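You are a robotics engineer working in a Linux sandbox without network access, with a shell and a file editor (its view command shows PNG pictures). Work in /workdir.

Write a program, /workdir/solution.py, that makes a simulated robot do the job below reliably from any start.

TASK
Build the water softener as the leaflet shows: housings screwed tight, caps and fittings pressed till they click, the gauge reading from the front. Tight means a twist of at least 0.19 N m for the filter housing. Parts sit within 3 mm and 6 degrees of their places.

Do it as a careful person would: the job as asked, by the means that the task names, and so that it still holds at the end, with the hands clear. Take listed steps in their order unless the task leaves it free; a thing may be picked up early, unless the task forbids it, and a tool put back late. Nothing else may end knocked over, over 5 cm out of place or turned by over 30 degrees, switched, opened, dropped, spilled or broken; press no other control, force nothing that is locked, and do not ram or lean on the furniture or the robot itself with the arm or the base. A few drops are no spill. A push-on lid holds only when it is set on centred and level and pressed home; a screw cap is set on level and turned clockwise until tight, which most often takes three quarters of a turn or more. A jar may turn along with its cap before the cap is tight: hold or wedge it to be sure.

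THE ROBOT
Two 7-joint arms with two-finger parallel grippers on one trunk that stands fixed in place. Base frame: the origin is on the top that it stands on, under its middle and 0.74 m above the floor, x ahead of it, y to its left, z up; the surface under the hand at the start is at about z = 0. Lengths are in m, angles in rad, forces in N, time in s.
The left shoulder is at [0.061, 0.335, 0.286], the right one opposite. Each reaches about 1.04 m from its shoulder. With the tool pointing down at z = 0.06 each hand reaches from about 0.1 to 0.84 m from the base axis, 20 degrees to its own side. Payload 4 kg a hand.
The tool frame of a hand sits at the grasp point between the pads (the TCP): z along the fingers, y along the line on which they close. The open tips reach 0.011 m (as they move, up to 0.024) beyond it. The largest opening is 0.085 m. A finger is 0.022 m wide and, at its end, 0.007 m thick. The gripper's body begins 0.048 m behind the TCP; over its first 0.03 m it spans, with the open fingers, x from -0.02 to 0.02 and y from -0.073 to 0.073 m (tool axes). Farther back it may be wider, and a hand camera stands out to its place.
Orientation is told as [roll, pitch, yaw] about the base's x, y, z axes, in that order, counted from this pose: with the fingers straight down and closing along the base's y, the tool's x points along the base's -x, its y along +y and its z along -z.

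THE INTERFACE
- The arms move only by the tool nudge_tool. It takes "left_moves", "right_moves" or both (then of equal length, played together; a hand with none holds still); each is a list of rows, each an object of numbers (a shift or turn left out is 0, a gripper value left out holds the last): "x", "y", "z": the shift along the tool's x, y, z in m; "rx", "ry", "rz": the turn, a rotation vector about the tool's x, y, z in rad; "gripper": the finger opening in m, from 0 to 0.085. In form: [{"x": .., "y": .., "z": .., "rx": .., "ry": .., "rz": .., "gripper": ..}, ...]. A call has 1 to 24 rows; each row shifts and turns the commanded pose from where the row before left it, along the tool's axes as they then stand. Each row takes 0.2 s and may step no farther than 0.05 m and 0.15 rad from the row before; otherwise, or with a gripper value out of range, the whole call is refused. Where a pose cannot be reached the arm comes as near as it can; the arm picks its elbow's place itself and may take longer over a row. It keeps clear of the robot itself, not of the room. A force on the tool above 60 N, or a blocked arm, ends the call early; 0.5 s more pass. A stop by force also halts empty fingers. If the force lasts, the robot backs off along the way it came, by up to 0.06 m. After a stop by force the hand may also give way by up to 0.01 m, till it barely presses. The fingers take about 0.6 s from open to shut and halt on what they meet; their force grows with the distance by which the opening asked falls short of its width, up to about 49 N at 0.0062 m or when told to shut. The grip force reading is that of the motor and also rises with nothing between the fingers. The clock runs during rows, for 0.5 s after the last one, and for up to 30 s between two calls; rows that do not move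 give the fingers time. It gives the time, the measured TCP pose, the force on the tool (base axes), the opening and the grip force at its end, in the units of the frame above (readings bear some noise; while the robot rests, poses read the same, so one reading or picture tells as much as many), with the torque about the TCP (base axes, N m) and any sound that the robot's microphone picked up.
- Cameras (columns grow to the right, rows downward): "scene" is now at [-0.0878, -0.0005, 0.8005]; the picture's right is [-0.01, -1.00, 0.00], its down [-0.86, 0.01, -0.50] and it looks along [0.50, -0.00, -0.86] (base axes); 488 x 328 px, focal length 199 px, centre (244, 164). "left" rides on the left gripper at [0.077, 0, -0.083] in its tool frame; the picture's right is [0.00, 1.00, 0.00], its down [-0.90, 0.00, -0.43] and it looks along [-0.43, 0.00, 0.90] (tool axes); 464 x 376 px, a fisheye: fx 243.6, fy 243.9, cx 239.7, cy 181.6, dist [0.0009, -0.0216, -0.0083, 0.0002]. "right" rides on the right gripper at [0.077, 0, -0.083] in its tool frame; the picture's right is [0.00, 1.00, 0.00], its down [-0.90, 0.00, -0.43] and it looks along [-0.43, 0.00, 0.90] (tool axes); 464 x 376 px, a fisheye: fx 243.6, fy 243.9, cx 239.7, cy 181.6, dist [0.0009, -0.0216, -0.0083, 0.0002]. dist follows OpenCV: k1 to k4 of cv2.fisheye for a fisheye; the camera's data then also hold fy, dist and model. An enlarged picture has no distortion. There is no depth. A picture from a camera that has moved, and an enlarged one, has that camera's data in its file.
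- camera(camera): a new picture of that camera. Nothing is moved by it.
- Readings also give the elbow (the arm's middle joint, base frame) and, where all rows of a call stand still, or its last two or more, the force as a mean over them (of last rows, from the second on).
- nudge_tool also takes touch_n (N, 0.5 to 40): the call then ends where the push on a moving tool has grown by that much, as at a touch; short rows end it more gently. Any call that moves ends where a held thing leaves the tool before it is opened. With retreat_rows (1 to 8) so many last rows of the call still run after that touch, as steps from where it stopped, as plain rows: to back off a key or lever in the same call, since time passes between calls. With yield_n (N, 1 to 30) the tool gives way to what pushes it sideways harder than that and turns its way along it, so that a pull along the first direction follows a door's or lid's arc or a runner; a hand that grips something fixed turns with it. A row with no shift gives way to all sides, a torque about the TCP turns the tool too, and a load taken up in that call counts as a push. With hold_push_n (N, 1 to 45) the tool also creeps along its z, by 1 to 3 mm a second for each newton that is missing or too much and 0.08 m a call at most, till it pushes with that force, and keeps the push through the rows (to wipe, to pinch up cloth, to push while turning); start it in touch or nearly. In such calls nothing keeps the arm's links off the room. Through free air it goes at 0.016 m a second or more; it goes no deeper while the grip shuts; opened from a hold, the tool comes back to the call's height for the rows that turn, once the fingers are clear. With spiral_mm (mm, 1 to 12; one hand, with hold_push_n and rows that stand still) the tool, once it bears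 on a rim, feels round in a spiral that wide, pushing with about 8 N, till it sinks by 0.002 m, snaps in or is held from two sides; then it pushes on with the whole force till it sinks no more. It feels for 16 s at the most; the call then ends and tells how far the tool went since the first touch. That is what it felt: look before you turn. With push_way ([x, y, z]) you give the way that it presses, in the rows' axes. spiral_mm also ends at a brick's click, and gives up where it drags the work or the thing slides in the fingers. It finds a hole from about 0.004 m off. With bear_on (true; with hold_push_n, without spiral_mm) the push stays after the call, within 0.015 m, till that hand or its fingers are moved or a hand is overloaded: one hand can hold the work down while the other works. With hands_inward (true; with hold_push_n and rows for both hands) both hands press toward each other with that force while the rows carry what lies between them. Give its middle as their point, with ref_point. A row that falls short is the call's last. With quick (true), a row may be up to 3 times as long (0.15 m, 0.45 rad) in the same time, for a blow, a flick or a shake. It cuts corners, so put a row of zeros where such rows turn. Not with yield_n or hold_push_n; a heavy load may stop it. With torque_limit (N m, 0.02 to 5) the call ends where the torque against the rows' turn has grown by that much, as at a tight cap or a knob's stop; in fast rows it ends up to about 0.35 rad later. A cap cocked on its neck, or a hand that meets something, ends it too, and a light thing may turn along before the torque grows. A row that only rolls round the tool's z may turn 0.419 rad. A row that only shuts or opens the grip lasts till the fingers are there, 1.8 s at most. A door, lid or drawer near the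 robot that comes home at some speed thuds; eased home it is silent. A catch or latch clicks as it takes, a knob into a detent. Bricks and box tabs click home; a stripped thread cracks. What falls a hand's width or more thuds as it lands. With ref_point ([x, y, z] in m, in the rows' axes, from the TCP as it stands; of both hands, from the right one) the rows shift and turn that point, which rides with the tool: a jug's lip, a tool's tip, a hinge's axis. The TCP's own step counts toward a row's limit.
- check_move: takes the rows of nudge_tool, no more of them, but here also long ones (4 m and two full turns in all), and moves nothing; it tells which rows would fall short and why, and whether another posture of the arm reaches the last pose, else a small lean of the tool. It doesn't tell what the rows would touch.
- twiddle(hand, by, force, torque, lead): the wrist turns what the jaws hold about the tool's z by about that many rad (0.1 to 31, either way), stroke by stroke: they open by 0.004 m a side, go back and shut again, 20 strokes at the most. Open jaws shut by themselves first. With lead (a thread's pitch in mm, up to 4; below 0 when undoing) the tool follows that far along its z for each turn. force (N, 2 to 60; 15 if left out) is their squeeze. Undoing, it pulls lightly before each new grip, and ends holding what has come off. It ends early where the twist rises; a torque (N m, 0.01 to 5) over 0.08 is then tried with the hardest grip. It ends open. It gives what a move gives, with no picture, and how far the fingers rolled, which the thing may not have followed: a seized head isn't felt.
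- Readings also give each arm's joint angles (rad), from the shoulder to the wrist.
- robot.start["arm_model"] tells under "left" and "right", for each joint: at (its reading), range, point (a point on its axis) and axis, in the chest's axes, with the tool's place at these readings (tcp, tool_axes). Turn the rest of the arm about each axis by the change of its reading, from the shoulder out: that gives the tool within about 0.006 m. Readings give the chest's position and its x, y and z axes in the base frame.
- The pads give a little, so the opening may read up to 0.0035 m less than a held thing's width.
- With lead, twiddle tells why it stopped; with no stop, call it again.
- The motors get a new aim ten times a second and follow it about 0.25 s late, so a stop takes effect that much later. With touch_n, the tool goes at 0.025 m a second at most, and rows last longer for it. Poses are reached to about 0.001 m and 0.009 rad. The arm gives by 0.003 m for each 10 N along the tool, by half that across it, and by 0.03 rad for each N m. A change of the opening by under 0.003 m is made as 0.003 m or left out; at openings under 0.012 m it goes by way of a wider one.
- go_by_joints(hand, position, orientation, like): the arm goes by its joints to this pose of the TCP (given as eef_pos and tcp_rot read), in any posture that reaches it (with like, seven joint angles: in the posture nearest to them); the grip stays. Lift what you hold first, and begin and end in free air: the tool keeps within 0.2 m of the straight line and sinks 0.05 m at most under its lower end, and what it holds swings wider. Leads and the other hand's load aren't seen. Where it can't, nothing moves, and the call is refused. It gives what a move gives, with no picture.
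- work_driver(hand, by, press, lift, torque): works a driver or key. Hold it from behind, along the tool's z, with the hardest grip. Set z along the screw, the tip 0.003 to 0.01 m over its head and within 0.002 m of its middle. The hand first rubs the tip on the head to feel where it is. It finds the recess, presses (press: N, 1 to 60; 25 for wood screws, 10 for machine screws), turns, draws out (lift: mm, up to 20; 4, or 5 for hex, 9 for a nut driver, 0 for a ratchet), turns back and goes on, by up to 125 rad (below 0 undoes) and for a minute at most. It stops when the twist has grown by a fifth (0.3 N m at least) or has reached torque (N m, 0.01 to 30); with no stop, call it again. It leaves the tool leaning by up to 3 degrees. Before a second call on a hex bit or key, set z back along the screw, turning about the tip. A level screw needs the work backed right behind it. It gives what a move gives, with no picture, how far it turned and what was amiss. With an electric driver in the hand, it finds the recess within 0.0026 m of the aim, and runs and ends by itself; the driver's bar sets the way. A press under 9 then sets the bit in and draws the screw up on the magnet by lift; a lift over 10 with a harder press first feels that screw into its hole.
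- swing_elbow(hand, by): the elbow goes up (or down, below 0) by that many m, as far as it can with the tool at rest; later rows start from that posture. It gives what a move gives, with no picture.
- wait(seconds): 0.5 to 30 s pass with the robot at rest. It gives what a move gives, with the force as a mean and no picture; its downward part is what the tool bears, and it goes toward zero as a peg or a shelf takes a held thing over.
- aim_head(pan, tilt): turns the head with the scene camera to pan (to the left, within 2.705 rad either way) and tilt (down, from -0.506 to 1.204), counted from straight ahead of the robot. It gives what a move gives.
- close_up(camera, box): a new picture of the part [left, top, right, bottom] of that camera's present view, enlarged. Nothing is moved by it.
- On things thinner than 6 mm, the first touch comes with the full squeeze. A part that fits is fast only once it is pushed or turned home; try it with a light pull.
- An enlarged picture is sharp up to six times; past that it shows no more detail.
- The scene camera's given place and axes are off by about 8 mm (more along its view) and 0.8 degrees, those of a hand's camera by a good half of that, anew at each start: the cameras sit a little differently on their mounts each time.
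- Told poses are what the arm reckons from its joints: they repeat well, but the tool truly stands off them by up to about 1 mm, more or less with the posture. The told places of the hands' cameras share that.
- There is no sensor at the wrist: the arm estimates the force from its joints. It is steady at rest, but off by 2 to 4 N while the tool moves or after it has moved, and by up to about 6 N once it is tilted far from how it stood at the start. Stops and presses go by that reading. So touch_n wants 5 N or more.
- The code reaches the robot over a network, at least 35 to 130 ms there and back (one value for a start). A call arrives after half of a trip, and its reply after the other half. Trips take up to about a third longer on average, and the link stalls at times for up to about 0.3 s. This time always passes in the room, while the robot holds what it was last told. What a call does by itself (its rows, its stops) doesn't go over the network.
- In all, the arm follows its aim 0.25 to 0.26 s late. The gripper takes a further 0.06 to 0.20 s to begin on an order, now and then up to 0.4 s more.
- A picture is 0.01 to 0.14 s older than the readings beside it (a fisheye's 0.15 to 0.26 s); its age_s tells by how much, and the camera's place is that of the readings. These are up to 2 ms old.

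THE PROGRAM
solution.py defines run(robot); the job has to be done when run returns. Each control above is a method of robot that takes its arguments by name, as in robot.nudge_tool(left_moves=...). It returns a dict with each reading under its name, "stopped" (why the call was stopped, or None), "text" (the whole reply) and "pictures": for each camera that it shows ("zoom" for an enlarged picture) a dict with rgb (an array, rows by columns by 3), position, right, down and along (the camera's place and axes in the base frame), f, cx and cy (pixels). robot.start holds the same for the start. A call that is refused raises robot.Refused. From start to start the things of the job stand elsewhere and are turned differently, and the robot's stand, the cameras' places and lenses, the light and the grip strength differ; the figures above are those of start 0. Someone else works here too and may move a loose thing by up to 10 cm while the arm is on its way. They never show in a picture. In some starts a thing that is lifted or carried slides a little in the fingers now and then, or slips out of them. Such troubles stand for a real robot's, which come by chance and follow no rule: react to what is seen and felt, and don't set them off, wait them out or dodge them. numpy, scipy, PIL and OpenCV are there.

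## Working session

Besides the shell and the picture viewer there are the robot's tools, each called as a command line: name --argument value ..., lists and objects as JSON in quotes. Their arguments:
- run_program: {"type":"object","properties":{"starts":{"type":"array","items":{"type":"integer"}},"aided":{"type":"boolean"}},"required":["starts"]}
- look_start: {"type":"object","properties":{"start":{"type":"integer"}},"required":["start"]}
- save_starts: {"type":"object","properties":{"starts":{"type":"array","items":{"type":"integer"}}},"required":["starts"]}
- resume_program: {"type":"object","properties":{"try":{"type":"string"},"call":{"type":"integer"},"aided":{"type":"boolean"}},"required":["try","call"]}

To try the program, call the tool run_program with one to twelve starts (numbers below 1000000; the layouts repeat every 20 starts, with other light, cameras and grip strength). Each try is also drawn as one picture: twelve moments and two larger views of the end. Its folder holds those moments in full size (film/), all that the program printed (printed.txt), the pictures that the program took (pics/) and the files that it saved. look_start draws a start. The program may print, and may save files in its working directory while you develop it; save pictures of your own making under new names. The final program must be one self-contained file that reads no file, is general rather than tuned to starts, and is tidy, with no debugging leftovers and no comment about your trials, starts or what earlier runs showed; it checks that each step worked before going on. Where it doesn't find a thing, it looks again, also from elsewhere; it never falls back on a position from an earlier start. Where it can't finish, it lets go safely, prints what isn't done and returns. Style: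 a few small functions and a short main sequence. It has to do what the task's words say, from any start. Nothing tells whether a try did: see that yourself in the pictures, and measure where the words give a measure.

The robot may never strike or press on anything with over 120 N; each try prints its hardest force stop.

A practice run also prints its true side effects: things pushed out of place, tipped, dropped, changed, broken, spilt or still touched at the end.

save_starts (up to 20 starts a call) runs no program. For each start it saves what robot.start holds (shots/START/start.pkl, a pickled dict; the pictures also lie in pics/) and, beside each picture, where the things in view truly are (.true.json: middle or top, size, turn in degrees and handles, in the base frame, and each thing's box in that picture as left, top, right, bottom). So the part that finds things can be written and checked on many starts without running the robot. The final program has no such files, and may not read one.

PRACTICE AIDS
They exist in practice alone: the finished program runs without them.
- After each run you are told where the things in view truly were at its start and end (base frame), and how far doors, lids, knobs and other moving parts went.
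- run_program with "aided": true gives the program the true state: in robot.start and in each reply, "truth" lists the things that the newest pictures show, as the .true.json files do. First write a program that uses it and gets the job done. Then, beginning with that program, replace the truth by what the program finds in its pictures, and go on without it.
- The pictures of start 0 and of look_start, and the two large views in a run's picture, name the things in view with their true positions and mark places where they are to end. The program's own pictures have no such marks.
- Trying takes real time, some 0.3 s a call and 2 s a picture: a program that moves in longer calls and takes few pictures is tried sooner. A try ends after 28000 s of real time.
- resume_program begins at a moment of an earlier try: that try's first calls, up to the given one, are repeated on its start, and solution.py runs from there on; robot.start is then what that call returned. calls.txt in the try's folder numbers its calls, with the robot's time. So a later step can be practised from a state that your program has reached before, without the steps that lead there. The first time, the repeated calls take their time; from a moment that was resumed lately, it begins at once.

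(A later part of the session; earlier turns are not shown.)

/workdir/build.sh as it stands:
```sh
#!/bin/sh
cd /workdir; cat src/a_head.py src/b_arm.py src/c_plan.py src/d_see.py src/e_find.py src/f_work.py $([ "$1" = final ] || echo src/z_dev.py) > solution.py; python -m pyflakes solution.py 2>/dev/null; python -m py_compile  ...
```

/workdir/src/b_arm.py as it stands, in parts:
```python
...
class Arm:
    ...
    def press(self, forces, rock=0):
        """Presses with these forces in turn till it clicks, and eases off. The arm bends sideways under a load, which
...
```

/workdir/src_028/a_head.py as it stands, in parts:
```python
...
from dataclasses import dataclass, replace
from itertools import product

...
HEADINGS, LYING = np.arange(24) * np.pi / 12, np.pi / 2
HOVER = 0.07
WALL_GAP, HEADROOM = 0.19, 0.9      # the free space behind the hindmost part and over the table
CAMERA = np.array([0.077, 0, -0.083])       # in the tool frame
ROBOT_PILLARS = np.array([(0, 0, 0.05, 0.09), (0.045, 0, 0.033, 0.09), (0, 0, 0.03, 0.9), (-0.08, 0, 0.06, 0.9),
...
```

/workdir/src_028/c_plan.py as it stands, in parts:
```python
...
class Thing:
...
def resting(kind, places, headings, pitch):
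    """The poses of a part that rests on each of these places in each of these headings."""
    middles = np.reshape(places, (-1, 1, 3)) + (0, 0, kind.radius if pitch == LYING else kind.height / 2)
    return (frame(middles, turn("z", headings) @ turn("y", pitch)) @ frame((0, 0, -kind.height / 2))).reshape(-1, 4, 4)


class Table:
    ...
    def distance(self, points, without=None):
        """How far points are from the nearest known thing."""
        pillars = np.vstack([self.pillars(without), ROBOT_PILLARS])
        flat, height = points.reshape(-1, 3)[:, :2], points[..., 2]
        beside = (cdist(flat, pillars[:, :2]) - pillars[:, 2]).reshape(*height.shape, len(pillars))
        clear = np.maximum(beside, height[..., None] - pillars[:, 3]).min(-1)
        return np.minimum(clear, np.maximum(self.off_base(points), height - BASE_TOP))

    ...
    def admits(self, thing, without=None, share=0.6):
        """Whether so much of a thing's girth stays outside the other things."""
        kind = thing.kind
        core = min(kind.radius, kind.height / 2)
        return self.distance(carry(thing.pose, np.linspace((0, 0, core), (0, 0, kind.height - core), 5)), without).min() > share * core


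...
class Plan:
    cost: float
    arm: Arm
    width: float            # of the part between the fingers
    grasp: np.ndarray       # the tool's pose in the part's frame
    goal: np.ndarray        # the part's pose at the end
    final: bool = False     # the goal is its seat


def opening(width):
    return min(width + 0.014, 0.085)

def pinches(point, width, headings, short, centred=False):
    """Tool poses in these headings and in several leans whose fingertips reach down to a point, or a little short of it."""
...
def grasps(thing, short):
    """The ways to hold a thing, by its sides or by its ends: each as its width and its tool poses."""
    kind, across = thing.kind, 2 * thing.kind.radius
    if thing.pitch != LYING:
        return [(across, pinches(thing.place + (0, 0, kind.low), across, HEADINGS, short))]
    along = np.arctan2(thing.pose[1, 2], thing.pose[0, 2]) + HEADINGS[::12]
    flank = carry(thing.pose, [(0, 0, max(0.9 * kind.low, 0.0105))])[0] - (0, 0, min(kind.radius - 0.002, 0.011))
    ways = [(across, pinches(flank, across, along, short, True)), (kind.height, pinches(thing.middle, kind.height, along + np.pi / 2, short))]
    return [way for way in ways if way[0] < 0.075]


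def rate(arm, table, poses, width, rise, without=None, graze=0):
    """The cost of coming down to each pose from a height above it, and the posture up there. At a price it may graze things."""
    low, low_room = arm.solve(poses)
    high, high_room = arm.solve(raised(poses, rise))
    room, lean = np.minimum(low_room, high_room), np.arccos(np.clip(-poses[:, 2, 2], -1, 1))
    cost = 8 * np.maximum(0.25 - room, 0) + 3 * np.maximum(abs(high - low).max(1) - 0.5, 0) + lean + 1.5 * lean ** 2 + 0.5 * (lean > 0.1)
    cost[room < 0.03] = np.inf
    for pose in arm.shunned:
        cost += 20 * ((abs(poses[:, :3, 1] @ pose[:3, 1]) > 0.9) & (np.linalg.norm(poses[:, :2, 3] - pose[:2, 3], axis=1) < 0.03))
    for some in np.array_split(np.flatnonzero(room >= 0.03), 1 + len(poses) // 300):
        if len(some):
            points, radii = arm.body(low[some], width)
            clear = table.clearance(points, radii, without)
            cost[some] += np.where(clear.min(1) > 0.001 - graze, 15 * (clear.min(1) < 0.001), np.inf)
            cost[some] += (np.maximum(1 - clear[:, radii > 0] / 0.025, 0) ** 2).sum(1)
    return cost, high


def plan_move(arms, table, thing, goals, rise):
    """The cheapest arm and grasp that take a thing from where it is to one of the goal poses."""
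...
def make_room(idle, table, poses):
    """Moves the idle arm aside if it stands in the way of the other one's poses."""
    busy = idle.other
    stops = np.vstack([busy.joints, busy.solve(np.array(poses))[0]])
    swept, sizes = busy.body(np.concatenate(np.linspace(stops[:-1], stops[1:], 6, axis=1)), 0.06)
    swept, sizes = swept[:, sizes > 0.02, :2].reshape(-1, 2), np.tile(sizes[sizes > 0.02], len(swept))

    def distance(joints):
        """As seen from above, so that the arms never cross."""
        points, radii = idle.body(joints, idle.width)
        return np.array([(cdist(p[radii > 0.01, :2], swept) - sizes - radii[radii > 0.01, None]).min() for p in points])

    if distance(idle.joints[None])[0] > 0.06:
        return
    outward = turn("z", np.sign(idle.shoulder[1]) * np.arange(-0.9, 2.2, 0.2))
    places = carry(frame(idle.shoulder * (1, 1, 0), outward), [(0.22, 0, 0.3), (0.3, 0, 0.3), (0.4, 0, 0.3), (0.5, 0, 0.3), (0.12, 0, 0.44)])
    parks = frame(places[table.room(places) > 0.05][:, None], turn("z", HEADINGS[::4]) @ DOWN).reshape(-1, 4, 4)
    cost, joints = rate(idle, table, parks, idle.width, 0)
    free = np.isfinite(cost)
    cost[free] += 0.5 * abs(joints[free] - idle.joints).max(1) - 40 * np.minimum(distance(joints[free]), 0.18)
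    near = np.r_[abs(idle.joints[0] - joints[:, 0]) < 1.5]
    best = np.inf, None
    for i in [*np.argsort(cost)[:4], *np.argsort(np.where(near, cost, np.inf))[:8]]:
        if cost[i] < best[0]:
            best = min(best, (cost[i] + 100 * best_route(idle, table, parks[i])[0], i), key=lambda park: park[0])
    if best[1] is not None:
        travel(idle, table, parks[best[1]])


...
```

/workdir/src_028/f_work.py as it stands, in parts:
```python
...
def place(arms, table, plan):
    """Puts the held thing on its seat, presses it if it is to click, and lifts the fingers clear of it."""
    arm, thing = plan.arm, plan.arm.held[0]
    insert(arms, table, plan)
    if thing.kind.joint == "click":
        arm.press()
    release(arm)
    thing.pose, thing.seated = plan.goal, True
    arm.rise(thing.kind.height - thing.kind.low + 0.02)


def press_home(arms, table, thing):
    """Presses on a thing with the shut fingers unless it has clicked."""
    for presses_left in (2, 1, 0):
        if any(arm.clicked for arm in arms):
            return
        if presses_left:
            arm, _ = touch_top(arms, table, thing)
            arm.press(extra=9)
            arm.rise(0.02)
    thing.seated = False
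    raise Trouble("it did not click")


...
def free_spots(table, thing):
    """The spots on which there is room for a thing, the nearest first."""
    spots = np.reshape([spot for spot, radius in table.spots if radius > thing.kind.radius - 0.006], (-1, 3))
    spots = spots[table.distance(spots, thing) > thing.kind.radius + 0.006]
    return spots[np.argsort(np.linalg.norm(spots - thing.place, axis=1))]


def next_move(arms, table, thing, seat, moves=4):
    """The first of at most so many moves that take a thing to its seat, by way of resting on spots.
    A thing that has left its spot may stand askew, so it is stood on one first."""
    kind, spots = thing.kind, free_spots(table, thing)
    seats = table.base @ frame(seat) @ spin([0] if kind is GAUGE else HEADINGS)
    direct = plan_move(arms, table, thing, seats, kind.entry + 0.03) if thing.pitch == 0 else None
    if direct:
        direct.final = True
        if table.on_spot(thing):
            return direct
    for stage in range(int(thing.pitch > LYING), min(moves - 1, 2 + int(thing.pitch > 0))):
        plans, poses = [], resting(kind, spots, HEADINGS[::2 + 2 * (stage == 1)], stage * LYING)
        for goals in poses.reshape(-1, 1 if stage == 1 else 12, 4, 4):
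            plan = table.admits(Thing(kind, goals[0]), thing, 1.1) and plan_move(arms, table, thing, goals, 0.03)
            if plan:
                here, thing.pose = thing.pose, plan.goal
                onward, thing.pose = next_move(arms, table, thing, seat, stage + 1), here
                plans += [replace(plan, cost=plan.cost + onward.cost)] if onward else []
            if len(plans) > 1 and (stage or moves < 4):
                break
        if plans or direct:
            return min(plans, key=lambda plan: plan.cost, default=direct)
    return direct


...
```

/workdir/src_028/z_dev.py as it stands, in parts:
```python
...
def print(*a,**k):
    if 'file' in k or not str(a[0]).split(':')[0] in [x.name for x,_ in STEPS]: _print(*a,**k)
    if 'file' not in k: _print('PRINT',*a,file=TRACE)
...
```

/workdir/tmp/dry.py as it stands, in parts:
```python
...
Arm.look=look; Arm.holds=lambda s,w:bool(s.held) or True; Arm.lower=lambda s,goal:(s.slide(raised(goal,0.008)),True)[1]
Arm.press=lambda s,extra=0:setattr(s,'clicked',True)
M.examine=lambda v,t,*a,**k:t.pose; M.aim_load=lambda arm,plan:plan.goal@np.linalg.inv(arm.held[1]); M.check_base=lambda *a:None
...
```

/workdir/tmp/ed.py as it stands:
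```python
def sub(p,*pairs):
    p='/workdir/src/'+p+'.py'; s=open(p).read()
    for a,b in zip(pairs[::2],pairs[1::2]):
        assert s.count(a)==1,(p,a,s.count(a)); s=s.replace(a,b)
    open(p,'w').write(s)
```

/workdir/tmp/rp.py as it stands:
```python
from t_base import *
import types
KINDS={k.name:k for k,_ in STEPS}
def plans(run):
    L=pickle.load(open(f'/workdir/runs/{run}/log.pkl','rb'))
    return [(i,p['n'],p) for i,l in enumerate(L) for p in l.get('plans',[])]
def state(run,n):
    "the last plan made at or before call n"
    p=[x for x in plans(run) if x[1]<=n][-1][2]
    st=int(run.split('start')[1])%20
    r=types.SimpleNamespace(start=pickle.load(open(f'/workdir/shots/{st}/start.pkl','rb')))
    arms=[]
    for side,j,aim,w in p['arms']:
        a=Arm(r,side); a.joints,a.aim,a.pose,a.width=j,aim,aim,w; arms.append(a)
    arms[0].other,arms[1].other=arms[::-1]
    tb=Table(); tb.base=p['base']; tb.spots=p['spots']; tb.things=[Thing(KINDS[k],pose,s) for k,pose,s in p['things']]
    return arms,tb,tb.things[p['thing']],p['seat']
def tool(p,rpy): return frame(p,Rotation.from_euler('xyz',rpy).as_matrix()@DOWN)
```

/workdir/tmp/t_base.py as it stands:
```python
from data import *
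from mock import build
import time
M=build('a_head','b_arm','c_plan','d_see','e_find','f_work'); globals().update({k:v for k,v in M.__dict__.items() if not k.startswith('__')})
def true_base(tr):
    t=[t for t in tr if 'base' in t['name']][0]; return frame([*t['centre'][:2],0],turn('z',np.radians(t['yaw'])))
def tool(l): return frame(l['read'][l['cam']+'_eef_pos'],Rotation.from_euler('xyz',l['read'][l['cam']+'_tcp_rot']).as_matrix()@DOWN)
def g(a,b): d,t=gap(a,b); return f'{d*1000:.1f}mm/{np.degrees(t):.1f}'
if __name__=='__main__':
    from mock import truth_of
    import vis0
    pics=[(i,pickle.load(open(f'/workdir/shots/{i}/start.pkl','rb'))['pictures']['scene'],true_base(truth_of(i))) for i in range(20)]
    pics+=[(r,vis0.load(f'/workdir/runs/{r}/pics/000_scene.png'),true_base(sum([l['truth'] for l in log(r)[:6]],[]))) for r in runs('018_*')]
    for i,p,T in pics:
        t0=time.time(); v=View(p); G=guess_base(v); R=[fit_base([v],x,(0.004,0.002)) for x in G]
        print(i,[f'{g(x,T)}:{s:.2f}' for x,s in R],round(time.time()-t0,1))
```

resume_program --try "028_start52" --call 622 --aided true

```text
start 52: the program ran to its end; ended at 1246 s after 8 calls; force stops 0; side effects: none; picture: runs/030_start52/film.png
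truly, at the start (base frame, m): softener base middle [0.178, 0.063, 0.043], turned -99.0 degrees; sealing ring middle [0.165, 0.315, 0.009], turned -90.0 degrees; sediment cartridge middle [0.295, 0.315, 0.041], turned -90.0 degrees; sealing ring middle [0.165, 0.39, 0.009], turned -90.0 degrees; resin cartridge middle [0.295, 0.39, 0.041], turned -90.0 degrees; sealing ring middle [0.165, 0.465, 0.009], turned -90.0 degrees; carbon cartridge middle [0.295, 0.465, 0.041], turned -90.0 degrees; cartridge cap middle [0.227, 0.315, 0.011], turned -90.0 degrees; filter housing middle [0.269, -0.243, 0.06], turned -88.0 degrees; cartridge cap middle [0.227, 0.39, 0.011], turned -90.0 degrees; filter housing middle [0.282, -0.334, 0.06], turned -88.0 degrees; cartridge cap middle [0.227, 0.465, 0.011], turned -90.0 degrees; filter housing middle [0.365, -0.264, 0.06], turned -88.0 degrees; inlet nipple middle [0.114, -0.123, 0.009], turned 59.0 degrees; outlet nipple middle [0.026, -0.184, 0.009], turned -127.0 degrees; pressure gauge middle [0.183, -0.346, 0.015], turned -88.0 degrees
truly, at the end (base frame, m): softener base middle [0.178, 0.062, 0.043], turned -100.0 degrees; sealing ring middle [0.22, 0.147, 0.051], turned -69.0 degrees; sediment cartridge middle [0.221, 0.147, 0.092], turned -85.0 degrees; sealing ring middle [0.206, 0.058, 0.051], turned -114.0 degrees; resin cartridge middle [0.205, 0.058, 0.092], turned -84.0 degrees; sealing ring middle [0.19, -0.031, 0.051], turned -100.0 degrees; carbon cartridge middle [0.19, -0.031, 0.092], turned 96.0 degrees; cartridge cap middle [0.221, 0.146, 0.128], turned -85.0 degrees; filter housing middle [0.22, 0.146, 0.09], turned 8.0 degrees; cartridge cap middle [0.205, 0.058, 0.128], turned -69.0 degrees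; filter housing middle [0.19, -0.031, 0.09], turned 37.0 degrees; cartridge cap middle [0.19, -0.031, 0.128], turned -69.0 degrees; filter housing middle [0.205, 0.058, 0.09], turned 10.0 degrees; inlet nipple middle [0.155, 0.183, 0.056], turned -159.0 degrees; outlet nipple middle [0.026, -0.184, 0.009], turned -127.0 degrees; pressure gauge middle [0.183, -0.346, 0.015], turned -88.0 degrees
True
```

```bash
cd /workdir && cut -c1-200 runs/030_start52/trace.txt
```

```text
1 1232.7 R slide<lower {'touch_n': 8} [0.1542, 0.1838, 0.1025] [0.0, 0.0, -0.431] F [-0.2, 1.1, 1.8] w 0.0 44.9 STOP stopped in row 12 (right hand): touch 
2 1234.6 R push<press {'hold_push_n': 12} [0.1542, 0.1844, 0.1023] [0.003, 0.0, -0.431] F [-0.1, -1.1, 12.2] w 0.0 47.4  
3 1236.6 R push<press {'hold_push_n': 22} [0.1543, 0.1843, 0.1022] [0.009, 0.002, -0.429] F [0.0, -1.4, 21.6] w 0.0 48.1  
4 1238.6 R push<press {'hold_push_n': 30} [0.1542, 0.1842, 0.102] [0.018, 0.003, -0.43] F [-0.8, -2.5, 30.0] w 0.0 47.5  
5 1240.6 R push<press {'hold_push_n': 38} [0.1542, 0.1841, 0.1018] [0.024, 0.003, -0.429] F [-0.2, -1.3, 38.2] w 0.0 47.9  
6 1242.5 R push<press {'hold_push_n': 45} [0.1538, 0.183, 0.1008] [0.03, 0.007, -0.429] F [-0.5, -0.5, 43.9] w 0.0 47.6  {'heard': 'snap'}
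7 1244.5 R push<press {'hold_push_n': 2} [0.1539, 0.1835, 0.1014] [0.0, 0.0, -0.429] F [0.2, 1.1, 1.2] w 0.0 45.0  
8 1245.5 R slide<rise  [0.1535, 0.1835, 0.1214] [0.0, 0.0, -0.429] F [0.1, 0.4, 1.2] w 0.0 45.0  
```

```bash
cd /workdir && cat > tmp/e1.py <<'E'
from ed import sub
sub('a_head','from itertools import product','from itertools import islice, product',
 'HOVER = 0.07\n','HOVER = 0.07\nSHUN = 20                   # what a pose costs for each time that it has not worked\n')
sub('c_plan','''    cost[room < 0.03] = np.inf
    for pose in arm.shunned:
        cost += 20 * (''','''    cost[(room < 0.03) | (np.linalg.norm(poses[:, :2, 3] - arm.other.shoulder[:2], axis=1) < 0.13)] = np.inf
    for pose in arm.shunned:
        cost += SHUN * (''',
'np.array_split(np.flatnonzero(room >= 0.03), 1','np.array_split(np.flatnonzero(np.isfinite(cost)), 1',
'''    ways = [(across, pinches(flank, across, along, short, True)), (kind.height, pinches(thing.middle, kind.height, along + np.pi / 2, short))]
''','''    ends = thing.middle + (0, 0, 0.001)         # above the rim of a tray
    ways = [(across, pinches(flank, across, along, short, True)), (kind.height, pinches(ends, kind.height, along + np.pi / 2, short))]
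''',
'''    near = np.r_[abs(idle.joints[0] - joints[:, 0]) < 1.5]
    best = np.inf, None
    for i in [*np.argsort(cost)[:4], *np.argsort(np.where(near, cost, np.inf))[:8]]:
''','''    nearby = np.where(abs(idle.joints[0] - joints[:, 0]) < 1.5, cost, np.inf)
    best = np.inf, None
    for i in [*np.argsort(cost)[:4], *np.argsort(nearby)[:8]]:
''')
sub('f_work','''        arm.press()
''','''        arm.press((12, 22, 30, 36))
''','''            arm.press(extra=9)
''','''            arm.press((12, 22, 30, 38, 45, 45), rock=0.003)
''',
'''    for stage in range(int(thing.pitch > LYING), min(moves - 1, 2 + int(thing.pitch > 0))):
        plans, poses = [], resting(kind, spots, HEADINGS[::2 + 2 * (stage == 1)], stage * LYING)
        for goals in poses.reshape(-1, 1 if stage == 1 else 12, 4, 4):
            plan = table.admits(Thing(kind, goals[0]), thing, 1.1) and plan_move(arms, table, thing, goals, 0.03)
            if plan:
                here, thing.pose = thing.pose, plan.goal
                onward, thing.pose = next_move(arms, table, thing, seat, stage + 1), here
                plans += [replace(plan, cost=plan.cost + onward.cost)] if onward else []
            if len(plans) > 1 and (stage or moves < 4):
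                break
        if plans or direct:
            return min(plans, key=lambda plan: plan.cost, default=direct)
    return direct
''','''
    def completed(first, moves_left):
        here, thing.pose = thing.pose, first.goal
        onward, thing.pose = next_move(arms, table, thing, seat, moves_left), here
        return onward and replace(first, cost=first.cost + onward.cost)

    plans = []
    for stage in range(int(thing.pitch > LYING), min(moves - 1, 2 + int(thing.pitch > 0))):       # standing, lying, upside down
        poses = resting(kind, spots, HEADINGS[::2 + 2 * (stage == 1)], stage * LYING).reshape(-1, 1 if stage == 1 else 12, 4, 4)
        firsts = [plan_move(arms, table, thing, goals, 0.03) for goals in poses if table.admits(Thing(kind, goals[0]), thing, 1.1)]
        wholes = (completed(first, stage + 1) for first in sorted(filter(None, firsts)))
        plans += islice(filter(None, wholes), 6 if moves == 4 else 2)
        if direct or (plans and (stage or min(plans).cost < SHUN)):
            break
    return min(plans, default=direct)
''','''    """The spots on which there is room for a thing, the nearest first."""
    spots = np.reshape([spot for spot, radius in table.spots if radius > thing.kind.radius - 0.006], (-1, 3))
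    spots = spots[table.distance(spots, thing) > thing.kind.radius + 0.006]
    return spots[np.argsort(np.linalg.norm(spots - thing.place, axis=1))]
''','''    """The spots on which there is room for a thing."""
    spots = np.reshape([spot for spot, radius in table.spots if radius > thing.kind.radius - 0.006], (-1, 3))
    return spots[table.distance(spots, thing) > thing.kind.radius + 0.006]
''')
sub('c_plan','''    final: bool = False     # the goal is its seat
''','''    final: bool = False     # the goal is its seat

    def __lt__(self, other):
        return self.cost < other.cost
''')
E
cd tmp && python e1.py && sed -i 's/Arm.press=lambda s,extra=0:/Arm.press=lambda s,*a,**k:/' dry.py && cat > q.py <<'E'
from rp import *
import warnings; warnings.simplefilter('ignore')
np.set_printoptions(precision=3,suppress=True,linewidth=200)
def lean(p): return round(float(np.arccos(np.clip(-p[2,2],-1,1))),2)
for run,n in (('028_start55',529),('028_start46',535),('028_start43',470)):
    arms,tb,th,seat=state(run,n); print(run,th.kind.name)
    for k in range(4):
        t0=time.time(); p=next_move(arms,tb,th,seat)
        print('  ',p.arm.side,round(p.cost,1),p.width,lean(th.pose@p.grasp),lean(p.goal@p.grasp),p.goal[:3,3],round(Thing(th.kind,p.goal).pitch,1),f'{time.time()-t0:.0f}s')
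        p.arm.shunned.append(th.pose@p.grasp)
E
OMP_NUM_THREADS=1 python q.py; cat dry.sh
```

```text
028_start55 inlet nipple
   right 16.0 0.043 0.75 0.0 [0.205 0.314 0.012] 1.6 5s
   right 20.8 0.017 0.6 0.6 [0.216 0.295 0.012] 1.6 4s
   right 36.0 0.043 0.75 0.0 [0.205 0.314 0.012] 1.6 4s
   right 40.8 0.017 0.6 0.6 [0.216 0.295 0.012] 1.6 4s
028_start46 outlet nipple
   right 13.8 0.017 0.6 0.97 [0.345 0.416 0.004] 0.0 1s
   left 20.0 0.017 0.45 1.12 [0.345 0.265 0.004] 0.0 1s
   right 18.1 0.043 0.75 0.0 [ 0.417 -0.343  0.012] 1.6 5s
   left 21.6 0.043 0.0 0.0 [ 0.302 -0.317  0.012] 1.6 5s
028_start43 outlet nipple
   left 9.9 0.017 0.75 0.82 [0.658 0.495 0.004] 0.0 1s
   right 11.6 0.017 0.75 0.82 [0.696 0.349 0.004] 0.0 1s
   left 12.1 0.043 0.15 0.0 [ 0.214 -0.117  0.012] 1.6 5s
   right 18.3 0.043 0.15 0.0 [ 0.214 -0.117  0.012] 1.6 5s
#!/bin/sh
cd /workdir/tmp; export OMP_NUM_THREADS=1; rm -f fails/*
python dry.py $1 $2 "range(0,20,2)" > d0.txt 2>&1 & python dry.py $1 $2 "range(1,20,2)" > d1.txt 2>&1; wait
cat d0.txt d1.txt | cut -c1-170
```

```bash
cd /workdir && timeout 570 tmp/dry.sh 0 0; ./build.sh
```

```text
0 t 664 swings 79 cpu 6 leaf 0.018 wall 0.112 arm 0.09 thing 0.013  
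2 t 704 swings 81 cpu 5 leaf 0.002 wall 0.119 arm 0.08 thing 0.015  
4 t 665 swings 78 cpu 9 leaf 0.041 wall 0.079 arm 0.09 thing 0.014  
6 t 790 swings 102 cpu 14 leaf 0.025 wall 0.073 arm 0.076 thing 0.014  
8 t 709 swings 90 cpu 10 leaf 0.017 wall 0.083 arm 0.086 thing 0.014  
10 t 682 swings 83 cpu 5 leaf 0.017 wall 0.094 arm 0.061 thing 0.013  
12 t 880 swings 119 cpu 15 leaf 0.013 wall 0.071 arm 0.041 thing 0.011  
14 t 666 swings 77 cpu 4 leaf 0.031 wall 0.109 arm 0.076 thing 0.013  
16 t 680 swings 83 cpu 4 leaf 0.02 wall 0.085 arm 0.071 thing 0.013  
18 t 647 swings 79 cpu 5 leaf 0.049 wall 0.091 arm 0.073 thing 0.013  
1 t 722 swings 93 cpu 11 leaf -0.002 wall 0.091 arm 0.096 thing 0.013  
3 t 725 swings 89 cpu 9 leaf 0.017 wall 0.048 arm 0.169 thing 0.014  
5 t 652 swings 76 cpu 5 leaf 0.035 wall 0.09 arm 0.076 thing 0.013  
7 t 720 swings 86 cpu 10 leaf 0.031 wall 0.052 arm 0.104 thing 0.014  
9 t 707 swings 93 cpu 5 leaf -0.003 wall 0.075 arm 0.068 thing 0.014  
11 t 721 swings 97 cpu 5 leaf 0.035 wall 0.051 arm 0.142 thing 0.014  
13 t 704 swings 90 cpu 5 leaf 0.034 wall 0.111 arm 0.066 thing 0.013  
15 t 747 swings 88 cpu 14 leaf 0.021 wall 0.062 arm 0.045 thing 0.005  
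17 t 683 swings 88 cpu 5 leaf 0.029 wall 0.097 arm 0.093 thing 0.013  
19 t 805 swings 107 cpu 17 leaf 0.016 wall 0.073 arm 0.066 thing 0.003  
```

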